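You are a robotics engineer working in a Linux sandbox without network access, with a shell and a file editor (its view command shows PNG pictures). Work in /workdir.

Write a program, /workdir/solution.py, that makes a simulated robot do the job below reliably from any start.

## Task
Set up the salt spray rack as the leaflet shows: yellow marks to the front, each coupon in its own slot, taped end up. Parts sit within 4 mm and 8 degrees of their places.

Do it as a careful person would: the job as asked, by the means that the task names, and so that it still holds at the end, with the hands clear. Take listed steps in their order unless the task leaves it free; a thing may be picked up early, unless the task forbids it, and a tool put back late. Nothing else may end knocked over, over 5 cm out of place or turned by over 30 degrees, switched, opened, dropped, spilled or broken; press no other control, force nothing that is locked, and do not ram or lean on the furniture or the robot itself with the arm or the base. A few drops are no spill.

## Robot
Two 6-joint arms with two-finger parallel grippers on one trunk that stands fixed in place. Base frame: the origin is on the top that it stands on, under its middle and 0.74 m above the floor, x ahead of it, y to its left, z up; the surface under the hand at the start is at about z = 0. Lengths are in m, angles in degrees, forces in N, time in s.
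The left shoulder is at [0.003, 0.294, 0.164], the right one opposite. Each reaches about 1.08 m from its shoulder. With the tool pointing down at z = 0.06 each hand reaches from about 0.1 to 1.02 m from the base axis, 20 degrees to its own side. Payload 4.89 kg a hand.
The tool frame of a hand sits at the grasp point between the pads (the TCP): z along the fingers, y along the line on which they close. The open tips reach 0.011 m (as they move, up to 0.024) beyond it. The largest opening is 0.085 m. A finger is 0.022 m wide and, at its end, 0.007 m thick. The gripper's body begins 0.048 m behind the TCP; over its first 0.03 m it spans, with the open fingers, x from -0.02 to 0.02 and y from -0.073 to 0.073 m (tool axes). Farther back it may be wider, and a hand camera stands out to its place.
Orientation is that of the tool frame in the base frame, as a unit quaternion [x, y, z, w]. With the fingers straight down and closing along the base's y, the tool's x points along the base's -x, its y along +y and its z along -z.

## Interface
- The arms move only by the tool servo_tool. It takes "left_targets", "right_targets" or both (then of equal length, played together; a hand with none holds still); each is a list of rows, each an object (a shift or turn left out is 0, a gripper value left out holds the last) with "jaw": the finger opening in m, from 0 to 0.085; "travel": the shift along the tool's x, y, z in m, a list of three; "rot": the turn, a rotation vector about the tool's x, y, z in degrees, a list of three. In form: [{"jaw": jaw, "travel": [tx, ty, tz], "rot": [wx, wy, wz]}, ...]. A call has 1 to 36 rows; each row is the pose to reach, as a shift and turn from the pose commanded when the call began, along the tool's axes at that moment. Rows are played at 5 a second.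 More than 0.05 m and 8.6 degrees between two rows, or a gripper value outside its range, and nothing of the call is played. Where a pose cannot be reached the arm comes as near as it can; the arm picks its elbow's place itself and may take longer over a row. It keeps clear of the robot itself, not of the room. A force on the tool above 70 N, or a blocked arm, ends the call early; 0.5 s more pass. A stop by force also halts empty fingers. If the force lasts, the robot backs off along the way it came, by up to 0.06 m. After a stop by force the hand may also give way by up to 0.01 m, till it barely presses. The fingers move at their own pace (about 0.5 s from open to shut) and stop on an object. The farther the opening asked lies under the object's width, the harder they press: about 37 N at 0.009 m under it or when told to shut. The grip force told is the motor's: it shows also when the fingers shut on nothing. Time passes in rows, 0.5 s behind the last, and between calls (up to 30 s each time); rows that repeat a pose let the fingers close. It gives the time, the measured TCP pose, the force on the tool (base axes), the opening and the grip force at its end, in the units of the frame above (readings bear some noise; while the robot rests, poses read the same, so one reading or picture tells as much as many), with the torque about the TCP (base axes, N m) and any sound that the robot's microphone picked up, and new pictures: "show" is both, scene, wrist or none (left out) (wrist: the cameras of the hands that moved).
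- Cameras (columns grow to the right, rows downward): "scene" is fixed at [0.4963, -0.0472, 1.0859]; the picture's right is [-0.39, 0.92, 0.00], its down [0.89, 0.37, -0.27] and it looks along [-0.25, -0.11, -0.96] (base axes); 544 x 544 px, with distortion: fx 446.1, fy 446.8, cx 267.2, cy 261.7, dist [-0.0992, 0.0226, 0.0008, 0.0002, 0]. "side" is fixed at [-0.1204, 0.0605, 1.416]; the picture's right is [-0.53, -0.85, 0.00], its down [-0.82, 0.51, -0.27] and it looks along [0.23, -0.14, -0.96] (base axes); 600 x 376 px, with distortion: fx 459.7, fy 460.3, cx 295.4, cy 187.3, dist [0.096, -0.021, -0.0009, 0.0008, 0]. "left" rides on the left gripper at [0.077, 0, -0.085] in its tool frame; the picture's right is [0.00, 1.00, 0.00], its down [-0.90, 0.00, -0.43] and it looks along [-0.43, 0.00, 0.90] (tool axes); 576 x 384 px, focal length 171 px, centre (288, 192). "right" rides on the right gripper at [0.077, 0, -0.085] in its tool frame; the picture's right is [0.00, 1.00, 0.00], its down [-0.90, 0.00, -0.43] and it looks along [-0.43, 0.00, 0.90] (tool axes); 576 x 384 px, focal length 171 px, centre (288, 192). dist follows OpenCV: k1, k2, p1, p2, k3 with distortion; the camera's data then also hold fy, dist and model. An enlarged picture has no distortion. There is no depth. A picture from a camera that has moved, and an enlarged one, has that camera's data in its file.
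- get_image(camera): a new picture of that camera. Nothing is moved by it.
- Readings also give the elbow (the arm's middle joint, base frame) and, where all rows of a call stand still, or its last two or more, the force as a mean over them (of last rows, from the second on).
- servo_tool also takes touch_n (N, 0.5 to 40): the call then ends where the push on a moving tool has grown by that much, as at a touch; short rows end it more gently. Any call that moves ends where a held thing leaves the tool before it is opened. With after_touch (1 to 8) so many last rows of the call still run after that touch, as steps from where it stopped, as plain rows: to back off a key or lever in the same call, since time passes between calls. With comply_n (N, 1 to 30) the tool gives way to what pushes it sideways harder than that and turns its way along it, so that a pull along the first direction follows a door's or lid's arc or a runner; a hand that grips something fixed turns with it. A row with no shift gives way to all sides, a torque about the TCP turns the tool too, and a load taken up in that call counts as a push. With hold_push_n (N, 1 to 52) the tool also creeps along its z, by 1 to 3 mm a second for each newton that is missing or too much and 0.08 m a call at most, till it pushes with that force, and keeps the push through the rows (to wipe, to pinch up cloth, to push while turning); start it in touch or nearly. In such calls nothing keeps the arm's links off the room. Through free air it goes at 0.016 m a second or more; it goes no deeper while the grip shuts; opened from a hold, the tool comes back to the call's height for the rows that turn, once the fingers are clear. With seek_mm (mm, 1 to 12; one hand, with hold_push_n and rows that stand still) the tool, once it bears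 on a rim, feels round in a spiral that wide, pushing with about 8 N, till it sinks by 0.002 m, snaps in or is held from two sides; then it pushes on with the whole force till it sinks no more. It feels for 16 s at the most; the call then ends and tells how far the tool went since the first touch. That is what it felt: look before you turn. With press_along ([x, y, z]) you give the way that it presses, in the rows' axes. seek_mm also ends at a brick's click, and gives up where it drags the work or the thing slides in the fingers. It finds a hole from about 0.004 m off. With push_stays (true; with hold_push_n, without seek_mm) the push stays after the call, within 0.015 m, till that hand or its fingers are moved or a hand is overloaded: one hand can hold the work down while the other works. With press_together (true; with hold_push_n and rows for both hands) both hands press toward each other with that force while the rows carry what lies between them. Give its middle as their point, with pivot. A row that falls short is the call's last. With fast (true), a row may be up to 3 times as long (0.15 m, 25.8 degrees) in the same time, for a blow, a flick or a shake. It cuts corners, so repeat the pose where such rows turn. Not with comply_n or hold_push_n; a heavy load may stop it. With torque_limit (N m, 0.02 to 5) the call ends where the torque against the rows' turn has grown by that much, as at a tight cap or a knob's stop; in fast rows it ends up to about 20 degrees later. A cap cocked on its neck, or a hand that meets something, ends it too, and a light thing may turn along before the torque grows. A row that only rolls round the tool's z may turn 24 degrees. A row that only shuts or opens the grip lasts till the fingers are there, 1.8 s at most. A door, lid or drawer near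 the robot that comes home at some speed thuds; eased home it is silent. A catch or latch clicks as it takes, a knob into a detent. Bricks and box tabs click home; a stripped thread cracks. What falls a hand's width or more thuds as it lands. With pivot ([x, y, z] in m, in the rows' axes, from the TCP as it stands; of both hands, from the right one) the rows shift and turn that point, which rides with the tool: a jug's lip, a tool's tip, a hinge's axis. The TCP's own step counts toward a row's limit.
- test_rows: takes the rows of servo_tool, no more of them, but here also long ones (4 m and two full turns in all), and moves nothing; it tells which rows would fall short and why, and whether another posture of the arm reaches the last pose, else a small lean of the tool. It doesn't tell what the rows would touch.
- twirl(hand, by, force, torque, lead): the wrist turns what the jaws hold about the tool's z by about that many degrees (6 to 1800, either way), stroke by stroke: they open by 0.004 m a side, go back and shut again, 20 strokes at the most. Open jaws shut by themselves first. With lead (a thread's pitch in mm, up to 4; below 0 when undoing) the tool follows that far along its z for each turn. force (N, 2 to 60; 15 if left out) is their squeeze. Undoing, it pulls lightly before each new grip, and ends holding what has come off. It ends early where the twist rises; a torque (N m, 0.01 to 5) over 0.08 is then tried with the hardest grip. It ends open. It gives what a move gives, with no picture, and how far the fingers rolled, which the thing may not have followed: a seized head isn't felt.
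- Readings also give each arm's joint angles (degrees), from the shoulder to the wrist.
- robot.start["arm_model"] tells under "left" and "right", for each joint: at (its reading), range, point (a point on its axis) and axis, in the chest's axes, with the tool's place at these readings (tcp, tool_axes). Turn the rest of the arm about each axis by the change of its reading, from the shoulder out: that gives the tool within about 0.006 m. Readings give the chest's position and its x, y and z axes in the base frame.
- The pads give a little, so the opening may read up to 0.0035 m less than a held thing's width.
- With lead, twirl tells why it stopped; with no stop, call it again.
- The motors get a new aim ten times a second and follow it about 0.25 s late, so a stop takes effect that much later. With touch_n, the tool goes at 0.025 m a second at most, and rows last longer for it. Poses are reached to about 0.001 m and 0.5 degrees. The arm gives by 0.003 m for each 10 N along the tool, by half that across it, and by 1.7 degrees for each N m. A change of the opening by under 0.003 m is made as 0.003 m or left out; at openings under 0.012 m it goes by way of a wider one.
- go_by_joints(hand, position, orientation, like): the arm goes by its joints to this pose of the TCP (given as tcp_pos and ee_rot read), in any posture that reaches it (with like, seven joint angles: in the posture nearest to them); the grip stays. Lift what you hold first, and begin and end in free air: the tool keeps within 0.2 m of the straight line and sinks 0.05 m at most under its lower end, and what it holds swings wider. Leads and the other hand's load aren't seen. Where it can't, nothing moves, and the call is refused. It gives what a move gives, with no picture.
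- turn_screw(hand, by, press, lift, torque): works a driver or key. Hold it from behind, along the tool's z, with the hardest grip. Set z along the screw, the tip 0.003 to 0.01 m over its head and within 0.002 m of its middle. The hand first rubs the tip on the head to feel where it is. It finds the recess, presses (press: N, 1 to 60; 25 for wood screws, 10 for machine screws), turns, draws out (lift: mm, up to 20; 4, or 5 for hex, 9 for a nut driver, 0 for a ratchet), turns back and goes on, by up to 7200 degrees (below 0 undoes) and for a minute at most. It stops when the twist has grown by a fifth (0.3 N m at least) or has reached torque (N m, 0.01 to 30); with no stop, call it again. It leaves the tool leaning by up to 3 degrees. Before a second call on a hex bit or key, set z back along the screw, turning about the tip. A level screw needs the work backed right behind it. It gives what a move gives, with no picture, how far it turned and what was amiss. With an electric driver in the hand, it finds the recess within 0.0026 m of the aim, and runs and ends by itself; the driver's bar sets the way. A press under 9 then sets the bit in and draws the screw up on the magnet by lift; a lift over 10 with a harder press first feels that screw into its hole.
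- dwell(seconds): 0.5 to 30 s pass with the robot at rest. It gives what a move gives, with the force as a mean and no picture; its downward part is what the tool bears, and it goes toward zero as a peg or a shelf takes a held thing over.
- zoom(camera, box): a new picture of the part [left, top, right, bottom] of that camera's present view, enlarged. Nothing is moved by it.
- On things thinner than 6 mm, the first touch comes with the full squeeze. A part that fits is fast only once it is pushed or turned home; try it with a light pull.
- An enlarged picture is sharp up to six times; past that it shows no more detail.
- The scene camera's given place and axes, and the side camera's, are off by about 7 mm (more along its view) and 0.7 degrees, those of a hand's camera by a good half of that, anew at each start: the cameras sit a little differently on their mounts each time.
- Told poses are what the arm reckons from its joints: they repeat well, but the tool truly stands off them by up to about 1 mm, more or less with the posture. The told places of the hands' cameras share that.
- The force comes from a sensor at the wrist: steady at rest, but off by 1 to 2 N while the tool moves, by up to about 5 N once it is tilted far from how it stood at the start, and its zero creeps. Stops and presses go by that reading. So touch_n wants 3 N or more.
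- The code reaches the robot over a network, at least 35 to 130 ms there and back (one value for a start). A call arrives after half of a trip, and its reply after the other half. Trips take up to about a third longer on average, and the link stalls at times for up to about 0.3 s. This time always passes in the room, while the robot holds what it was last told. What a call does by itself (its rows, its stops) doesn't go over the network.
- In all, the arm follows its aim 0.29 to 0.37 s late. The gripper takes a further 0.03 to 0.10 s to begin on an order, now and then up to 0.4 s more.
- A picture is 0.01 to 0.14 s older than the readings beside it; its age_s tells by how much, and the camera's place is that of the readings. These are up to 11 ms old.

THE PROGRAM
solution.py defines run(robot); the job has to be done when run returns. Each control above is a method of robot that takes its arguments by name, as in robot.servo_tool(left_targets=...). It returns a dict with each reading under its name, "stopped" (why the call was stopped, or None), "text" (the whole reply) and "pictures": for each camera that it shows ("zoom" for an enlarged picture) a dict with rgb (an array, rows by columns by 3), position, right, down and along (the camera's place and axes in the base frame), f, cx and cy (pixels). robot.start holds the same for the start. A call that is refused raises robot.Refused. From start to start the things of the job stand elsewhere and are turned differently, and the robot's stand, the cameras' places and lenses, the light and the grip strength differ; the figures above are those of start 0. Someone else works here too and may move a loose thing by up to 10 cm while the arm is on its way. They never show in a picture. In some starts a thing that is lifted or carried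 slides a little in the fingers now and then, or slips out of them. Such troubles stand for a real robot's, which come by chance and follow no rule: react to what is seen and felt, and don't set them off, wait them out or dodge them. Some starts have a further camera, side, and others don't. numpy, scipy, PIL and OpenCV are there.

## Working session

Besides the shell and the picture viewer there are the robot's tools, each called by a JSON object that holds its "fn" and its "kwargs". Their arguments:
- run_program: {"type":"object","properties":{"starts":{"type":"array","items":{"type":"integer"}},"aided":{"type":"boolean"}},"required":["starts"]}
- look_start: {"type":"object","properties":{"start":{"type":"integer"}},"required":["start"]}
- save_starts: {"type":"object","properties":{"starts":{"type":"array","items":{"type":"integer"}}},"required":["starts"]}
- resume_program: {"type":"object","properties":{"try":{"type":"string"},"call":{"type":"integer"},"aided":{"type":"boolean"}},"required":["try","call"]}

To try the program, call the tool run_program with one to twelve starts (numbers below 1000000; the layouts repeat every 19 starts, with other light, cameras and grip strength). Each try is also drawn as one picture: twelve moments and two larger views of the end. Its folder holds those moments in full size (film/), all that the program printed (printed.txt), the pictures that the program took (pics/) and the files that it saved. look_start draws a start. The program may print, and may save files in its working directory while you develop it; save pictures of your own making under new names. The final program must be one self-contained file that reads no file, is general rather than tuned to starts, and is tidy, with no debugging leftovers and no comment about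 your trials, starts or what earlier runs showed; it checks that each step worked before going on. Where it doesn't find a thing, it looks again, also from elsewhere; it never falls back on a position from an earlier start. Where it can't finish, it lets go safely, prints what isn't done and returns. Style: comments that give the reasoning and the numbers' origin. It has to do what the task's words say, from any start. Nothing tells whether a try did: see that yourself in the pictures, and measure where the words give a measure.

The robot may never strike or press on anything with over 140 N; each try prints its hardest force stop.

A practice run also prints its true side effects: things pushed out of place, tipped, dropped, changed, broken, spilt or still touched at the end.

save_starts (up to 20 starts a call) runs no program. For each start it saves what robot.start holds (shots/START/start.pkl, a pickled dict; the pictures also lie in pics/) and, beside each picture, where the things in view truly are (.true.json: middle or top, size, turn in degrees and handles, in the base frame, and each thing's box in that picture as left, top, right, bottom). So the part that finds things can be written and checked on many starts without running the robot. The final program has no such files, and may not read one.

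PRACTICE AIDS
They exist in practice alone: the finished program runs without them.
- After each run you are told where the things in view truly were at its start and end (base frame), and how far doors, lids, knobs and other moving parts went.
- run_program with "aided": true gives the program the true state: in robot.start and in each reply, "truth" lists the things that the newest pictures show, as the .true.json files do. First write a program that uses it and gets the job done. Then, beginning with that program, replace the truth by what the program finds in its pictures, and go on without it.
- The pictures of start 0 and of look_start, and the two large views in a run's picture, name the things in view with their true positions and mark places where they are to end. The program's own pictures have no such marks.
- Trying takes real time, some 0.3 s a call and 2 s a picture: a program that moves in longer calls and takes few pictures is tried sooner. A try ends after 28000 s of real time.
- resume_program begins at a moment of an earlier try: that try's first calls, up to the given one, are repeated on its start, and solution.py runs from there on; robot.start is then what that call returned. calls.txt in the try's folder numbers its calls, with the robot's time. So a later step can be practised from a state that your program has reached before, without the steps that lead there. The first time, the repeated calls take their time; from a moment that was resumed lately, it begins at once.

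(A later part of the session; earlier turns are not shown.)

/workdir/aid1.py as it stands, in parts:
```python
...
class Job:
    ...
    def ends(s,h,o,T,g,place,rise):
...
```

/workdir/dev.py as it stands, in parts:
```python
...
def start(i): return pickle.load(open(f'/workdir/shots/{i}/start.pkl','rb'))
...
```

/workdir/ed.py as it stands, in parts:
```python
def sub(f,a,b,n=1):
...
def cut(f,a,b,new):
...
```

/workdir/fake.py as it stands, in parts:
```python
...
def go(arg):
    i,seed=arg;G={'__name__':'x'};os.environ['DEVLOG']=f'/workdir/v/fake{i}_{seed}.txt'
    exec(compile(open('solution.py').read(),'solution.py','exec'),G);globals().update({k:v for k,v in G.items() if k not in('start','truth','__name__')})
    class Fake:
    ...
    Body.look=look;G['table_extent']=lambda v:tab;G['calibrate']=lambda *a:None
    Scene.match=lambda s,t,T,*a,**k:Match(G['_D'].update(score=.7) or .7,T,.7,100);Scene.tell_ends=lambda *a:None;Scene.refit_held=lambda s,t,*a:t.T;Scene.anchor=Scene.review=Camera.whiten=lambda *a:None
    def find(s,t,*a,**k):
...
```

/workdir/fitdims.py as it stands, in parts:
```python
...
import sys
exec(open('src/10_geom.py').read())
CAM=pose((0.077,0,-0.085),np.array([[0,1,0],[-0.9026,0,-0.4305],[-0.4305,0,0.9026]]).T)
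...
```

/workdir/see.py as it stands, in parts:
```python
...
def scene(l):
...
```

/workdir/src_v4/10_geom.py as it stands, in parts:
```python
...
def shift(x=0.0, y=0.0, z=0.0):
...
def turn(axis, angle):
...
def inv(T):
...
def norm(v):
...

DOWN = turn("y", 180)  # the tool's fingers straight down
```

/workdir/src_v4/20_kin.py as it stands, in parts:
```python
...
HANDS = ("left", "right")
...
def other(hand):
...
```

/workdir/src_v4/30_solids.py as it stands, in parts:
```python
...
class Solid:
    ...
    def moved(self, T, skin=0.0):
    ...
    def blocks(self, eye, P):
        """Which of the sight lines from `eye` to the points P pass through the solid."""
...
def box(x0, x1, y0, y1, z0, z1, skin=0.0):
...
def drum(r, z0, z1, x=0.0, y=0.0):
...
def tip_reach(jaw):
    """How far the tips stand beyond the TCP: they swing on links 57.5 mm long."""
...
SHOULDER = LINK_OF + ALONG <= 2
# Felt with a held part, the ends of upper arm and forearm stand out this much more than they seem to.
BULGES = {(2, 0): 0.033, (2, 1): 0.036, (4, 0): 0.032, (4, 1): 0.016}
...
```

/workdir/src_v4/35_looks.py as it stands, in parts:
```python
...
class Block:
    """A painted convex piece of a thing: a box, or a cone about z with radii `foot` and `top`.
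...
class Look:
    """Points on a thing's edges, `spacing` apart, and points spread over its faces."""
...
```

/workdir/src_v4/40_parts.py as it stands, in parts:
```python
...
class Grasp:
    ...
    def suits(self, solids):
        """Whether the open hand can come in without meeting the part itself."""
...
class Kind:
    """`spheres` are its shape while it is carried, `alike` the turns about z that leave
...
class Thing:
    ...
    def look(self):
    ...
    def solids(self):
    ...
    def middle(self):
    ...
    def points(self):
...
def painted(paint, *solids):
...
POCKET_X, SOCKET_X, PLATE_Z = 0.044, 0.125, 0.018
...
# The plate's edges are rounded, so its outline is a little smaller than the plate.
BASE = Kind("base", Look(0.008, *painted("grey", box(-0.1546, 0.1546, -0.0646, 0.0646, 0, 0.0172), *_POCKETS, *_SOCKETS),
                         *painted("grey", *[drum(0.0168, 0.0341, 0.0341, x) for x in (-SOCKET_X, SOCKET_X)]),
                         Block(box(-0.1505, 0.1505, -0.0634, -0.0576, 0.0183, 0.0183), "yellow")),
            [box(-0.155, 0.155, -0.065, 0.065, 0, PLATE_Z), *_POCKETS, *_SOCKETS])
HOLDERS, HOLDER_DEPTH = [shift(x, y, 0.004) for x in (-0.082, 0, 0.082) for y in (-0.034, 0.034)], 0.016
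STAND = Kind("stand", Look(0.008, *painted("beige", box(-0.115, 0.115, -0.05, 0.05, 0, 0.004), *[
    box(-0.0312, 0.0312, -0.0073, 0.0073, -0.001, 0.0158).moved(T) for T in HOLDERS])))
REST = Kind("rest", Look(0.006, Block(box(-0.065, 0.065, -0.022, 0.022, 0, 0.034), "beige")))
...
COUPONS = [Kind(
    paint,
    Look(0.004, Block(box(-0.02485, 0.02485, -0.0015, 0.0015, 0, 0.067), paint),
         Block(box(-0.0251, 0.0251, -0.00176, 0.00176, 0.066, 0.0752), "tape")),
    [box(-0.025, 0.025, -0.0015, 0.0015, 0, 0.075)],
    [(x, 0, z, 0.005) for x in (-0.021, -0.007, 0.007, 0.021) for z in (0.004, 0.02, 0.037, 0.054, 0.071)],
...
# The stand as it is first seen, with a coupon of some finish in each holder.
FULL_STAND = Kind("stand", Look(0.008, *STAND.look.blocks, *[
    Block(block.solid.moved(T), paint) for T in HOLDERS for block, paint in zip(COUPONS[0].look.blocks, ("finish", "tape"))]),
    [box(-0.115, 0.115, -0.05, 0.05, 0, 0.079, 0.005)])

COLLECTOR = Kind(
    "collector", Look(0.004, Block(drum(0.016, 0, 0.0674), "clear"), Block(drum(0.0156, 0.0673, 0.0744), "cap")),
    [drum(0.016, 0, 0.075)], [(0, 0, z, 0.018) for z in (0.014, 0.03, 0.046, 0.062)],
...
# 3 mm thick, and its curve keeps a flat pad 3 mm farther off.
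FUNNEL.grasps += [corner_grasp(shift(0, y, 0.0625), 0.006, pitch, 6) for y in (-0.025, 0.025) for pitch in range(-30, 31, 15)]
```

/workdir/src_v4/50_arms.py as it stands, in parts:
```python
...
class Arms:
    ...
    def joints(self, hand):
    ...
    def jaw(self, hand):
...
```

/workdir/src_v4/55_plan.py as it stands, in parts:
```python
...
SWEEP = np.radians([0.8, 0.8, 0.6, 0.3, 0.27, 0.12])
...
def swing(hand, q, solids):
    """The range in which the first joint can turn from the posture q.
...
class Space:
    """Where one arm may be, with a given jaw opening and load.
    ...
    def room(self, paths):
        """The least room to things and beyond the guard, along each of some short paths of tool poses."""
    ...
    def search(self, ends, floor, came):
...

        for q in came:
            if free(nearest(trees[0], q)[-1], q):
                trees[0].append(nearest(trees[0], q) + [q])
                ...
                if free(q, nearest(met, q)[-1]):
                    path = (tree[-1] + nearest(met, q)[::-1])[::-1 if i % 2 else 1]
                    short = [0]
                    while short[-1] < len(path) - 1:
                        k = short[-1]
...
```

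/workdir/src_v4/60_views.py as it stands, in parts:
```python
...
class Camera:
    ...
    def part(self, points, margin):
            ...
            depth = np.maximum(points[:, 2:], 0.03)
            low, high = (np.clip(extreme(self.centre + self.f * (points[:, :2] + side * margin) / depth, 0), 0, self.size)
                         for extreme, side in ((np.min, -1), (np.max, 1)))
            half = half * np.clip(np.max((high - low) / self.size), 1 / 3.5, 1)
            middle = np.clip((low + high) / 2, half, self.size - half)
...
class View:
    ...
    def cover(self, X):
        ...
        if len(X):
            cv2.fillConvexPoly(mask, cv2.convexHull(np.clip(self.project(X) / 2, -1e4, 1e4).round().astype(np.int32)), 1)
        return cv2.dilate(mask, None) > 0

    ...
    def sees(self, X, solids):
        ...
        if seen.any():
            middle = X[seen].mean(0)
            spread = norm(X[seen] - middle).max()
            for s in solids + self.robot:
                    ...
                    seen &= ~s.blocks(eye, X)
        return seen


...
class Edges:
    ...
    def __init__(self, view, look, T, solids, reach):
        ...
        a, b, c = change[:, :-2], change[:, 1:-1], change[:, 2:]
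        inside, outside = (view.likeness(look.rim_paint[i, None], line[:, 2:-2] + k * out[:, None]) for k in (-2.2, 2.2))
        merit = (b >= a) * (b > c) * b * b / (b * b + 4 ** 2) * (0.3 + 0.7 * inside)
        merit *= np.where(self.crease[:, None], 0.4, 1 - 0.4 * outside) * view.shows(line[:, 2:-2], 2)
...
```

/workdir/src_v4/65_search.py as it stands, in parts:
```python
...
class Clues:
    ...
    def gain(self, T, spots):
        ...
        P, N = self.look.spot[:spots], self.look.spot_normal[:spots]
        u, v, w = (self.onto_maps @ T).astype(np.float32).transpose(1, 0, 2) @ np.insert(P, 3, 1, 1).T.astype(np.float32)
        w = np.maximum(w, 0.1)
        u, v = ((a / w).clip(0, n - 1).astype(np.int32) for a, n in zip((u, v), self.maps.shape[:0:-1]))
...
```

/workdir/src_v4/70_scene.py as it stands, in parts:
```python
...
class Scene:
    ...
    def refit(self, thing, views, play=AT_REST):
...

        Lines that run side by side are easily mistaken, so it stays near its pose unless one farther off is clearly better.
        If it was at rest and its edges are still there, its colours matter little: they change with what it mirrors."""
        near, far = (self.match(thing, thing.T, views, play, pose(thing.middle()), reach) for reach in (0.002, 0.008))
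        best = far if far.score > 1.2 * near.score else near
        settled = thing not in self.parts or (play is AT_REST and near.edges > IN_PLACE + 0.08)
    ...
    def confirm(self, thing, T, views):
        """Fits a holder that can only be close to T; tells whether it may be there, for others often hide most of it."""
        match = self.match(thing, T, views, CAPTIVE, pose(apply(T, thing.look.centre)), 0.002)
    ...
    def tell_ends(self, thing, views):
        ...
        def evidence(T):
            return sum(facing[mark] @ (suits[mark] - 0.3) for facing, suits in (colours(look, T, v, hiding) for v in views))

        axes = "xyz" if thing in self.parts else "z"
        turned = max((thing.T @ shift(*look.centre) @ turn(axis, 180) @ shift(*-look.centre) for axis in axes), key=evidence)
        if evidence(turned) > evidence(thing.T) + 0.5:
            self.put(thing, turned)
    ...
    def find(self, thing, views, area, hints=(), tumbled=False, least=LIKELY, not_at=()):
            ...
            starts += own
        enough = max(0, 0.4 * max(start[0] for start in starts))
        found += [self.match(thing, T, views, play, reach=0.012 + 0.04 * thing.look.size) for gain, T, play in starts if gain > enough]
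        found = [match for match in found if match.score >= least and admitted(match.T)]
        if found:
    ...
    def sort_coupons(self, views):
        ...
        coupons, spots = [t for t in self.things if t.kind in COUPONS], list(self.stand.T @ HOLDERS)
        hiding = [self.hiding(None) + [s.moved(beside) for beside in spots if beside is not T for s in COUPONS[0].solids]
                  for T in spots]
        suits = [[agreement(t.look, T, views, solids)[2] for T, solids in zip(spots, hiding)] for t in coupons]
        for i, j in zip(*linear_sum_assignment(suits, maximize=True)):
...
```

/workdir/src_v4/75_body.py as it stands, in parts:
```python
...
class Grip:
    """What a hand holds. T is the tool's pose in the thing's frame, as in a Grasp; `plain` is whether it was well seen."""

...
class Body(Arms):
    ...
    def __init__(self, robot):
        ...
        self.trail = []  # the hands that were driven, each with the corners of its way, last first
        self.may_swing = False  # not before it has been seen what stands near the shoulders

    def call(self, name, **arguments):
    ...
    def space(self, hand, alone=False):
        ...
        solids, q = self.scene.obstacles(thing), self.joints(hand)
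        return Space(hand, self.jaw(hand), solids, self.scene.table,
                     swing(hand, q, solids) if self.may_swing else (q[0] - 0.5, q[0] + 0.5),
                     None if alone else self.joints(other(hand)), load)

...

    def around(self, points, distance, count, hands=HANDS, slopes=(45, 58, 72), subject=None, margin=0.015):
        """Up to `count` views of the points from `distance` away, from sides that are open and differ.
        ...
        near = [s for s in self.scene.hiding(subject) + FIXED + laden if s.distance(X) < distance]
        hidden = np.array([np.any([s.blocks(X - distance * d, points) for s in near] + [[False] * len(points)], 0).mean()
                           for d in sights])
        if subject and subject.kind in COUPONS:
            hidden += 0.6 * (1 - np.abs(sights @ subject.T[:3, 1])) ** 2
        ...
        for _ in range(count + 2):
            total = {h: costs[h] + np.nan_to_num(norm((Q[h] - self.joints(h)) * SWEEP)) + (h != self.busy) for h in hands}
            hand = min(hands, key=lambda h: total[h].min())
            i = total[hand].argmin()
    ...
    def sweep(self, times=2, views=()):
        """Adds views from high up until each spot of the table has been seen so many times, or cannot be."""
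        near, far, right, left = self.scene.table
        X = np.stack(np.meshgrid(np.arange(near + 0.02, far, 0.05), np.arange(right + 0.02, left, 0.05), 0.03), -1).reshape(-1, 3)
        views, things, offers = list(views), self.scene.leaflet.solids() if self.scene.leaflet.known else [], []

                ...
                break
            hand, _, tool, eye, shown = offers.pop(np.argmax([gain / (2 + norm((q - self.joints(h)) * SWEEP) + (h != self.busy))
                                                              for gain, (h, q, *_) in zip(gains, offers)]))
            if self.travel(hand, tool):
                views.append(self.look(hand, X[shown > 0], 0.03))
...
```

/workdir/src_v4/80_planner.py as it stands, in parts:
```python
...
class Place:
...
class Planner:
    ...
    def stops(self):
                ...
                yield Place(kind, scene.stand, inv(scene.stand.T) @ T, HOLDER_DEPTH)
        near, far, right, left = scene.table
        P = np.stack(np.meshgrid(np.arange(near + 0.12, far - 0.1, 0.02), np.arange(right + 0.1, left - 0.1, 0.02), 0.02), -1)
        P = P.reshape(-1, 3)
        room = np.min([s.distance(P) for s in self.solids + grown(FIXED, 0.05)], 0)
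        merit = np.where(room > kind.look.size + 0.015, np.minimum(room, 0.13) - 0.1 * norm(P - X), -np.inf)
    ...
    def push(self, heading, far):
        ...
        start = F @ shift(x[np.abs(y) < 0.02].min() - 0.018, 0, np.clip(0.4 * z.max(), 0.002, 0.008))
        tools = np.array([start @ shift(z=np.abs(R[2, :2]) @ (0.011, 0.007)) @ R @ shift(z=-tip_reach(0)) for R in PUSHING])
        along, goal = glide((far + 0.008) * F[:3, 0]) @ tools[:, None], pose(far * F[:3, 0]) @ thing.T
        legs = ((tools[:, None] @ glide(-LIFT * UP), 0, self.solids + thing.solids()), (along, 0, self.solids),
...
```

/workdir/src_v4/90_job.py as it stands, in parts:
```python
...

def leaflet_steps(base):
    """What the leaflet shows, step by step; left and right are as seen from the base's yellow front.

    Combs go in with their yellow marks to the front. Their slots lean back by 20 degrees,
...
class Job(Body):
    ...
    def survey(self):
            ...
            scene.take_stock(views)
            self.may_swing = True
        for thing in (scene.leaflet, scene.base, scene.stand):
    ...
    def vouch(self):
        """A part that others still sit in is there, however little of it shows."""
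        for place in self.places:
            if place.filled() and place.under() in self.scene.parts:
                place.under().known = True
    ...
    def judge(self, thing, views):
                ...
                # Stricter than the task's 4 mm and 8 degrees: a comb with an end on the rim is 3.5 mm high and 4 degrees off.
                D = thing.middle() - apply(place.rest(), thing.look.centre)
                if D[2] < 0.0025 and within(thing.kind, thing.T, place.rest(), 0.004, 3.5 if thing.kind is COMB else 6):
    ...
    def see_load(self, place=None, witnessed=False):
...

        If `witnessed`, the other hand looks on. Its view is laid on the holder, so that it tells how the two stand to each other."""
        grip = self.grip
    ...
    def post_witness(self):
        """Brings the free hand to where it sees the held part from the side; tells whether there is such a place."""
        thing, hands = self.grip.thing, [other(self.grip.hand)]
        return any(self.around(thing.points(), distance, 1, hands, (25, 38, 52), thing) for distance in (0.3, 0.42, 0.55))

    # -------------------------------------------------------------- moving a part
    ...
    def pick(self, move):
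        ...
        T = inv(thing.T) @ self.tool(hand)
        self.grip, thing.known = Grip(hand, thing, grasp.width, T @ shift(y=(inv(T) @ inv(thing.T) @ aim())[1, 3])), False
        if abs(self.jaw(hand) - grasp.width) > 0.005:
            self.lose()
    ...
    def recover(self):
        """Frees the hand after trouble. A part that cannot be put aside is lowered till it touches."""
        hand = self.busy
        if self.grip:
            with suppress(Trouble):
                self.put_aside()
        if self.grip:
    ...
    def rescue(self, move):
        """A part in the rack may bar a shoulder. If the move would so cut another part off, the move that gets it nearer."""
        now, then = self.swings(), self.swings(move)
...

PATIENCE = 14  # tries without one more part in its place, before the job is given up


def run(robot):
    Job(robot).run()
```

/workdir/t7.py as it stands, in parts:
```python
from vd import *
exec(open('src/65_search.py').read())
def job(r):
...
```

```bash
cd /workdir; cat > e6.py <<'EOF'
from ed import *
s=open('src/10_geom.py').read()
open('src/10_geom.py','w').write('''"""Sets up the salt spray rack as its leaflet shows.

1. The hand cameras sweep the table. Things are found by their colours and measured by fitting their
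   edges, which also tells how the two cameras truly sit.
2. In the leaflet's order (combs, coupons from the back row to the front, collectors, funnels) each part
   gets the hand and grasp that have room at both ends. It is measured again before it is gripped and in
   the fingers, is let into its seat by touch, and is looked at once it has been let go.
3. A part that has moved or slipped out is searched for and taken up as it lies, if need be by way of a
   stop on the table. At the end the rack is looked over from all sides.
"""
'''+s)
sub('10_geom.py','''DOWN = turn("y", 180)''','''def grid(area, step, z):
    """Points at the height z all over an area, given by its near, far, right and left edge."""
    near, far, right, left = area
    return np.stack(np.meshgrid(np.arange(near, far, step), np.arange(right, left, step), z), -1).reshape(-1, 3)


DOWN = turn("y", 180)''')
sub('30_solids.py',"# Felt with a held part, the ends of upper arm and forearm stand out this much more than they seem to.",
 "# The joints' housings at the ends of upper arm and forearm stand out this much more (measured by touch).")
cut('40_parts.py','BASE = Kind(','HOLDERS, HOLDER_DEPTH','''BASE = Kind(
    "base",
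    Look(0.008, *painted("grey", box(-0.1546, 0.1546, -0.0646, 0.0646, 0, 0.0172), *_POCKETS, *_SOCKETS),
         *painted("grey", *[drum(0.0168, 0.0341, 0.0341, x) for x in (-SOCKET_X, SOCKET_X)]),
         Block(box(-0.1505, 0.1505, -0.0634, -0.0576, 0.0183, 0.0183), "yellow")),
    [box(-0.155, 0.155, -0.065, 0.065, 0, PLATE_Z), *_POCKETS, *_SOCKETS])
''')
cut('40_parts.py','FULL_STAND = Kind(','\nCOLLECTOR = Kind','''FULL_STAND = Kind(
    "stand",
    Look(0.008, *STAND.look.blocks, *[Block(block.solid.moved(T), paint) for T in HOLDERS
                                      for block, paint in zip(COUPONS[0].look.blocks, ("finish", "tape"))]),
    [box(-0.115, 0.115, -0.05, 0.05, 0, 0.079, 0.005)])
''')
sub('40_parts.py','0.006, pitch, 6) for y in (-0.025, 0.025) for','0.006, pitch, 6)\n                  for y in (-0.025, 0.025) for')
cut('55_plan.py','                    short = [0]\n',None,'''                    return shortened(path)
        return None
''')
sub('55_plan.py','''        for q in came:
''','''        def shortened(path):
            if len(path) < 3:
                return path
            farthest = next(j for j in range(len(path) - 1, 0, -1) if j == 1 or free(path[0], path[j]))
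            return path[:1] + shortened(path[farthest:])

        for q in came:
''')
sub('55_plan.py','''                    path = (tree[-1] + nearest(met, q)[::-1])[::-1 if i % 2 else 1]
                    return shortened(path)
''','''                    return shortened((tree[-1] + nearest(met, q)[::-1])[::-1 if i % 2 else 1])
''')
cut('60_views.py','            low, high = (np.clip(extreme','            half = half *','''            low = np.clip(self.centre + self.f * np.min((points[:, :2] - margin) / depth, 0), 0, self.size)
            high = np.clip(self.centre + self.f * np.max((points[:, :2] + margin) / depth, 0), 0, self.size)
''')
cut('60_views.py','            cv2.fillConvexPoly(mask','        return cv2.dilate','''            pixels = np.clip(self.project(X) / 2, -1e4, 1e4).round().astype(np.int32)
            cv2.fillConvexPoly(mask, cv2.convexHull(pixels), 1)
''')
cut('60_views.py','            middle = X[seen].mean(0)\n','        return seen\n','''            # Only solids that reach into the cone from the eye round the points are tried.
            axis = X[seen].mean(0) - eye
            spread = norm(X[seen] - eye - axis).max()
            for s in solids + self.robot:
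                t = np.clip((s.T[:3, 3] - eye) @ axis / (axis @ axis), 0, 1)
                if norm(eye + t * axis - s.T[:3, 3]) < norm(s.reach) * (1 + spread / norm(axis)) + t * spread:
                    seen &= ~s.blocks(eye, X)
''')
sub('60_views.py','line[:, 2:-2] + k * out[:, None]) for k in (-2.2, 2.2))','line[:, 2:-2] + k * out[:, None])\n                           for k in (-2.2, 2.2))')
sub('65_search.py','''        u, v, w = (self.onto_maps @ T).astype(np.float32).transpose(1, 0, 2) @ np.insert(P, 3, 1, 1).T.astype(np.float32)
''','''        onto_maps = (self.onto_maps @ T).astype(np.float32).transpose(1, 0, 2)
        u, v, w = onto_maps @ np.insert(P, 3, 1, 1).T.astype(np.float32)
''')
cut('70_scene.py','        Lines that run side by side','        near, far = (self','''        Lines that run side by side are easily mistaken, so it stays near its pose unless one farther off is
        clearly better. If it was at rest and its edges are still there, its colours matter little: they change
        with what it mirrors."""
''')
sub('70_scene.py','''"""Fits a holder that can only be close to T; tells whether it may be there, for others often hide most of it."""''','''"""Fits a holder that can only be close to T; tells whether it may be there, for it is often mostly hidden."""''')
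sub('70_scene.py','''            return sum(facing[mark] @ (suits[mark] - 0.3) for facing, suits in (colours(look, T, v, hiding) for v in views))
''','''            seen = [colours(look, T, view, hiding) for view in views]
            return sum(facing[mark] @ (suits[mark] - 0.3) for facing, suits in seen)
''')
sub('70_scene.py','''        axes = "xyz" if thing in self.parts else "z"
        turned = max((thing.T @ shift(*look.centre) @ turn(axis, 180) @ shift(*-look.centre) for axis in axes), key=evidence)
''','''        axes, middle = "xyz" if thing in self.parts else "z", shift(*look.centre)
        turned = max((thing.T @ middle @ turn(axis, 180) @ inv(middle) for axis in axes), key=evidence)
''')
sub('70_scene.py','''        enough = max(0, 0.4 * max(start[0] for start in starts))
        found += [self.match(thing, T, views, play, reach=0.012 + 0.04 * thing.look.size) for gain, T, play in starts if gain > enough]
''','''        enough, reach = max(0, 0.4 * max(start[0] for start in starts)), 0.012 + 0.04 * thing.look.size
        found += [self.match(thing, T, views, play, reach=reach) for gain, T, play in starts if gain > enough]
''')
sub('70_scene.py','''        hiding = [self.hiding(None) + [s.moved(beside) for beside in spots if beside is not T for s in COUPONS[0].solids]
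                  for T in spots]
''','''        plates = [COUPONS[0].solids[0].moved(T) for T in spots]
        hiding = [self.hiding(None) + plates[:i] + plates[i + 1:] for i in range(len(spots))]
''')
sub('75_body.py','''"""What a hand holds. T is the tool's pose in the thing's frame, as in a Grasp; `plain` is whether it was well seen."""''',
'''"""What a hand holds. T is the tool's pose in the thing's frame; `plain` is whether it was well seen."""''')
sub('75_body.py','''        hidden = np.array([np.any([s.blocks(X - distance * d, points) for s in near] + [[False] * len(points)], 0).mean()
                           for d in sights])
''','''        hidden = np.array([np.any([s.blocks(X - distance * d, points) for s in near], 0).mean() for d in sights])
''')
sub('75_body.py','''            total = {h: costs[h] + np.nan_to_num(norm((Q[h] - self.joints(h)) * SWEEP)) + (h != self.busy) for h in hands}
''','''            total = {h: costs[h] + np.nan_to_num(self.effort(h, Q[h])) for h in hands}
''')
sub('75_body.py','''    def around(self''','''    def effort(self, hand, Q):
        """How far it is to these postures (m); a change of hands counts as a metre, for the other has to make room."""
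        return norm((Q - self.joints(hand)) * SWEEP) + (hand != self.busy)

    def around(self''')
sub('75_body.py','''        near, far, right, left = self.scene.table
        X = np.stack(np.meshgrid(np.arange(near + 0.02, far, 0.05), np.arange(right + 0.02, left, 0.05), 0.03), -1).reshape(-1, 3)
''','''        X = grid(self.scene.table + (0.02, 0, 0.02, 0), 0.05, 0.03)
''')
cut('75_body.py','            hand, _, tool, eye, shown = offers.pop(','            if self.travel(hand, tool):','''            efforts = [2 + self.effort(*offer[:2]) for offer in offers]
            hand, _, tool, eye, shown = offers.pop(np.argmax(np.divide(gains, efforts)))
''')
sub('75_body.py','''        self.may_swing = False  # not before it has been seen what stands near the shoulders
''','''        # The shoulders stay as they are until it has been seen what stands near them.
        self.locks = {hand: self.joints(hand)[0] + np.array([-1.5, 1.5]) for hand in HANDS}
''')
sub('75_body.py','''        return Space(hand, self.jaw(hand), solids, self.scene.table,
                     swing(hand, q, solids) if self.may_swing else (q[0] - 0.5, q[0] + 0.5),
''','''        return Space(hand, self.jaw(hand), solids, self.scene.table,
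                     self.locks[hand] if self.locks else swing(hand, q, solids),
''')
sub('90_job.py','self.may_swing = True','self.locks = None')
sub('80_planner.py','''        near, far, right, left = scene.table
        P = np.stack(np.meshgrid(np.arange(near + 0.12, far - 0.1, 0.02), np.arange(right + 0.1, left - 0.1, 0.02), 0.02), -1)
        P = P.reshape(-1, 3)
''','''        P = grid(scene.table + (0.12, -0.1, 0.1, -0.1), 0.02, 0.02)
''')
sub('80_planner.py','''@ R @ shift(z=-tip_reach(0)) for R in PUSHING])''','''@ R @ shift(z=-tip_reach(0))
                          for R in PUSHING])''')
cut('90_job.py','''        for place in self.places:
            if place.kind is thing.kind and thing.known and''','''                D = thing.middle()''','''        for place in [p for p in self.places if p.kind is thing.kind and thing.known and p.ready()]:
            if within(thing.kind, thing.T, place.rest(), 0.015, 15):
                self.scene.confirm(place.under(), place.holder_pose(), views)
                # Stricter than the task's 4 mm and 8 degrees, for a comb with one end on its pocket's rim
                # is only 3.5 mm high and 4 degrees off.
''')
sub('90_job.py','''        If `witnessed`, the other hand looks on. Its view is laid on the holder, so that it tells how the two stand to each other."""''',
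'''        If `witnessed`, the other hand looks on. Its view is laid on the holder, so that it tells how part and
        holder stand to each other."""''')
sub('90_job.py','''        thing, hands = self.grip.thing, [other(self.grip.hand)]
        return any(self.around(thing.points(), distance, 1, hands, (25, 38, 52), thing) for distance in (0.3, 0.42, 0.55))
''','''        thing, hands = self.grip.thing, [other(self.grip.hand)]
        return any(self.around(thing.points(), far, 1, hands, (25, 38, 52), thing) for far in (0.3, 0.42, 0.55))
''')
sub('90_job.py','''        self.grip, thing.known = Grip(hand, thing, grasp.width, T @ shift(y=(inv(T) @ inv(thing.T) @ aim())[1, 3])), False
''','''        self.grip = Grip(hand, thing, grasp.width, T @ shift(y=(inv(self.tool(hand)) @ aim())[1, 3]))
        thing.known = False
''')
sub('90_job.py','''"""A part in the rack may bar a shoulder. If the move would so cut another part off, the move that gets it nearer."""''',
'''"""The move that first brings nearer a part which this move would cut off by barring a shoulder, or None."""''')
sub('90_job.py','''

PATIENCE = 14  # tries without one more part in its place, before the job is given up
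''','')
sub('90_job.py','''

def leaflet_steps''','''PATIENCE = 14  # tries without one more part in its place, before the job is given up


def leaflet_steps''')
sub('90_job.py','''        """Frees the hand after trouble. A part that cannot be put aside is lowered till it touches."""
        hand = self.busy
''','''        """Frees the hand after trouble. A part that cannot be put aside is lowered till it touches."""
        hand = self.busy
        if self.scene.table is None:  # nothing has been touched yet
            return
''')
EOF
python3 e6.py && ./mk.sh devtail.py; awk 'length>120 {print FILENAME":"FNR": "$0}' src/*.py; sed -n 1,14p src/90_job.py; tail -30 src/90_job.py
```

```text
2419 solution.py


# ------------------------------------------------------------------ the job
# Forces (N) that count as a touch: well over the sensor's drift, and too little to harm a part.
TOUCH, SNAG = 7, 15
# Told to shut this far under a part's width, the jaws press with their full force.
SQUEEZE = 0.012
# Where a part that has met the rim of its seat is tried next (m, across its axis).
NUDGES = 0.0013 * np.array([(0, 0), (0, 0), (1, 0), (-1, 0), (0, 1), (0, -1), (1, 1), (-1, -1), (1, -1), (-1, 1)])
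PATIENCE = 14  # tries without one more part in its place, before the job is given up


def leaflet_steps(base):
    """What the leaflet shows, step by step; left and right are as seen from the base's yellow front.
            places = [place for place in step if not place.filled()]
            if places:
                self.advance(places)
                return False
        return self.check()

    def run(self):
        done, shaken, most, patience = False, False, 0, PATIENCE
        while not done and patience:
            try:
                if shaken:
                    shaken = False
                    self.recover()
                done = self.work()
            except Trouble as trouble:
                print(f"Trouble: {trouble}.")
                shaken = True
            filled = sum(place.filled() for place in self.places)
            most, patience = max(most, filled), PATIENCE if filled > most else patience - 1
        if self.scene.table is not None:
            with suppress(Trouble):
                if shaken:
                    self.recover()
                self.park(self.busy, self.parks(other(self.busy), [self.tool(other(self.busy))]))
        missing = [place.kind.name for place in self.places if not place.filled()]
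        print(f"Not in place: {', '.join(missing)}." if missing else "The rack is set up.")


def run(robot):
    Job(robot).run()
```

```bash
cd /workdir; export OMP_NUM_THREADS=1; mkdir -p /tmp/fk; sed "s#open('solution.py')#open('/tmp/fk/sol.py')#" fake.py > fake2.py; cp solution.py /tmp/fk/sol.py; nohup python3 fake2.py $(seq 0 18) $(seq 100 159) > o3.txt 2>&1 &
sleep 100; cat o3.txt | cut -c1-220
```

```text
1 0 17s 495 comb:r1.8 comb:r2.5 red:l0.8 purp:l1.1 nick:l1.0 blac:l1.2 gree:r0.8 bras:l1.0 coll:r0.3 coll:l0.6 funn:l0.3 funn:l0.8 {} []
2 0 19s 447 comb:r2.2 comb:l3.4 purp:r0.5 red:r0.5 nick:r0.5 blac:r5.8F bras:r0.4 gree:r0.4 coll:r0.4 coll:r1.2 funn:l0.5 funn:r0.9 {} ['False']
3 0 18s 451 comb:r1.7 comb:r2.2 purp:r0.5 red:r0.9 nick:l0.9 blac:l1.1 bras:r0.7 gree:r0.9 coll:r0.4 coll:r0.8 funn:r0.2 funn:l1.1 {} []
4 0 13s 455 comb:r2.1 comb:l2.3 red:l0.6 purp:l0.7 nick:l0.6 blac:l0.7 bras:l0.4 gree:r0.6 coll:r0.3 coll:r0.7 funn:r0.4 funn:l1.7 {} []
5 0 16s 459 comb:l2.2 comb:r4.0 purp:r0.5 red:r0.8 blac:r0.6 nick:r0.7 gree:r0.4 bras:r0.4 coll:r0.9 coll:r2.0 funn:r0.2 funn:r0.4 {} []
0 0 93s 688 comb:r1.7 {'Trouble: there is no comb that can be taken.': 14, 'Not in place: comb, red, purple, black, nickel, brass, green, collector, collector, funnel, funnel.': 1} []
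```

```bash
cd /workdir; head -50 v/fake0_0.txt | cut -c1-180
```

```text
   0.0  survey 
  41.8   drive -> NO ROUTE left [ 58.7  31.2  39.3  94.1  85.2 163. ] [ 23.8  15.6  62.   44.6 118.2 -96.7] 
  48.3   drive -> NO ROUTE left [ 28.2 -20.   70.   50.   90.  163. ] [ 23.8  15.6  62.   44.6 118.2 -96.7] 
  48.3   drive -> NO ROUTE left [ 28.2 -20.   70.   50.   90.  163. ] [  23.8    3.2   92.5   61.1   65.  -124.8] 
  50.5   drive -> NO ROUTE left [ 27.7 -20.   70.   50.   90.  163. ] [  23.8    3.2   92.5   61.1   65.  -124.8] 
  50.5   drive -> NO ROUTE left [ 27.7 -20.   70.   50.   90.  163. ] [  27.3   14.9   77.3   56.6   66.1 -161.8] 
  63.9   drive -> NO ROUTE left [  27.3   14.9   77.3   56.6   66.1 -161.8] [ 23.8  -2.5  95.6 120.5 123.8 -69.5] 
  67.5   drive -> NO ROUTE left [  27.8  -20.    70.    50.    90.  -161.8] [ 23.8  -2.5  95.6 120.5 123.8 -69.5] 
  67.5   drive -> NO ROUTE left [  27.8  -20.    70.    50.    90.  -161.8] [ 23.8  -0.8  74.   66.6 105.9  -2.6] 
  69.7   drive -> NO ROUTE left [  28.3  -20.    70.    50.    90.  -161.8] [ 23.8  -0.8  74.   66.6 105.9  -2.6] 
  69.7   drive -> NO ROUTE left [  28.3  -20.    70.    50.    90.  -161.8] [ 23.8 -17.6  91.3  79.2 123.3  45.6] 
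  71.9   drive -> NO ROUTE left [  27.8  -20.    70.    50.    90.  -161.8] [ 23.8 -17.6  91.3  79.2 123.3  45.6] 
  71.9   drive -> NO ROUTE left [  27.8  -20.    70.    50.    90.  -161.8] [  23.8   -2.8   95.9   90.1  105.2 -135.8] 
  74.1   drive -> NO ROUTE left [  28.3  -20.    70.    50.    90.  -161.8] [  23.8   -2.8   95.9   90.1  105.2 -135.8] 
  74.1   drive -> NO ROUTE left [  28.3  -20.    70.    50.    90.  -161.8] [  23.8    2.1   79.1   59.   121.8 -158.6] 
  76.3   drive -> NO ROUTE left [  27.8  -20.    70.    50.    90.  -161.8] [  23.8    2.1   79.1   59.   121.8 -158.6] 
  76.3   drive -> NO ROUTE left [  27.8  -20.    70.    50.    90.  -161.8] [ 23.8 -19.1  93.2  82.3 100.1 -48.9] 
  78.5   drive -> NO ROUTE left [  28.3  -20.    70.    50.    90.  -161.8] [ 23.8 -19.1  93.2  82.3 100.1 -48.9] 
  78.5   drive -> NO ROUTE left [  28.3  -20.    70.    50.    90.  -161.8] [ 23.8  13.1  80.9  68.9 116.7 -19.3] 
  80.7   drive -> NO ROUTE left [  27.8  -20.    70.    50.    90.  -161.8] [ 23.8  13.1  80.9  68.9 116.7 -19.3] 
  80.7   drive -> NO ROUTE left [  27.8  -20.    70.    50.    90.  -161.8] [ 23.8  -0.4  76.3  69.2 113.1 113.9] 
  82.9   drive -> NO ROUTE left [  28.3  -20.    70.    50.    90.  -161.8] [ 23.8  -0.4  76.3  69.2 113.1 113.9] 
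  82.9   drive -> NO ROUTE left [  28.3  -20.    70.    50.    90.  -161.8] [ 23.8 -19.2  89.1  70.3 104.2 160.8] 
  85.1   drive -> NO ROUTE left [  27.8  -20.    70.    50.    90.  -161.8] [ 23.8 -19.2  89.1  70.3 104.2 160.8] 
 158.1  survey -> table [-0.05, 0.69, -0.775, 0.56] left [0. 0. 0. 0. 0. 0.] right [0. 0. 0. 0. 0. 0.]
          leaflet True [546, 118, 132] tilt 0 yaw -90
          base True [229, -1, 17] tilt 0 yaw -88
          stand True [100, 249, 10] tilt 0 yaw -54
          rest True [360, -353, 17] tilt 0 yaw -90
          comb True [1, -135, 13] tilt 0 yaw -27
          comb True [260, -638, 13] tilt 0 yaw -72
          funnel True [114, -297, 36] tilt 0 yaw 0
          funnel True [383, -165, 36] tilt 0 yaw 0
          collector True [240, -415, 37] tilt 0 yaw 0
          collector True [502, -520, 37] tilt 0 yaw 0
          red True [237, 118, 42] tilt 0 yaw -54
          purple True [134, 144, 42] tilt 0 yaw -54
          black True [86, 210, 42] tilt 0 yaw -54
          nickel True [141, 250, 42] tilt 0 yaw -54
          brass True [189, 184, 42] tilt 0 yaw -54
          green True [182, 78, 42] tilt 0 yaw -54 [6s]
 158.1  pick comb right cost 1.7 g3 w58 lean 0/0  call 69
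 168.9   refit -> comb ok 0.70 [-1] [1, -135, 13] tilt 0 yaw -27 
 173.2   refit -> comb ok 0.70 [-1, -1] [1, -135, 13] tilt 0 yaw -27 
 176.8  put comb  call 78
 183.7   refit -> base ok 0.70 [-1, -1] [229, -1, 17] tilt 0 yaw -88 
 189.8   refit -> comb ok 0.70 [-1] [231, -45, 31] tilt 0 yaw -88 
 189.8   judge True [0. 0. 0.] 0.0
 189.8  put -> filled 
 189.8  detour -> comb None [4s]
```

```bash
cd /workdir; pkill -f fake2.py; export OMP_NUM_THREADS=1; sed -i 's/Scene.anchor=Scene.review=Camera.whiten=/Scene.anchor=Scene.review=Scene.line_up=Camera.whiten=/' fake.py; sed "s#open('solution.py')#open('/tmp/fk/sol.py')#" fake.py > fake2.py; nohup python3 fake2.py $(seq 0 18) $(seq 100 159) > o3.txt 2>&1 &
sleep 2
```

```text
(no output)
```

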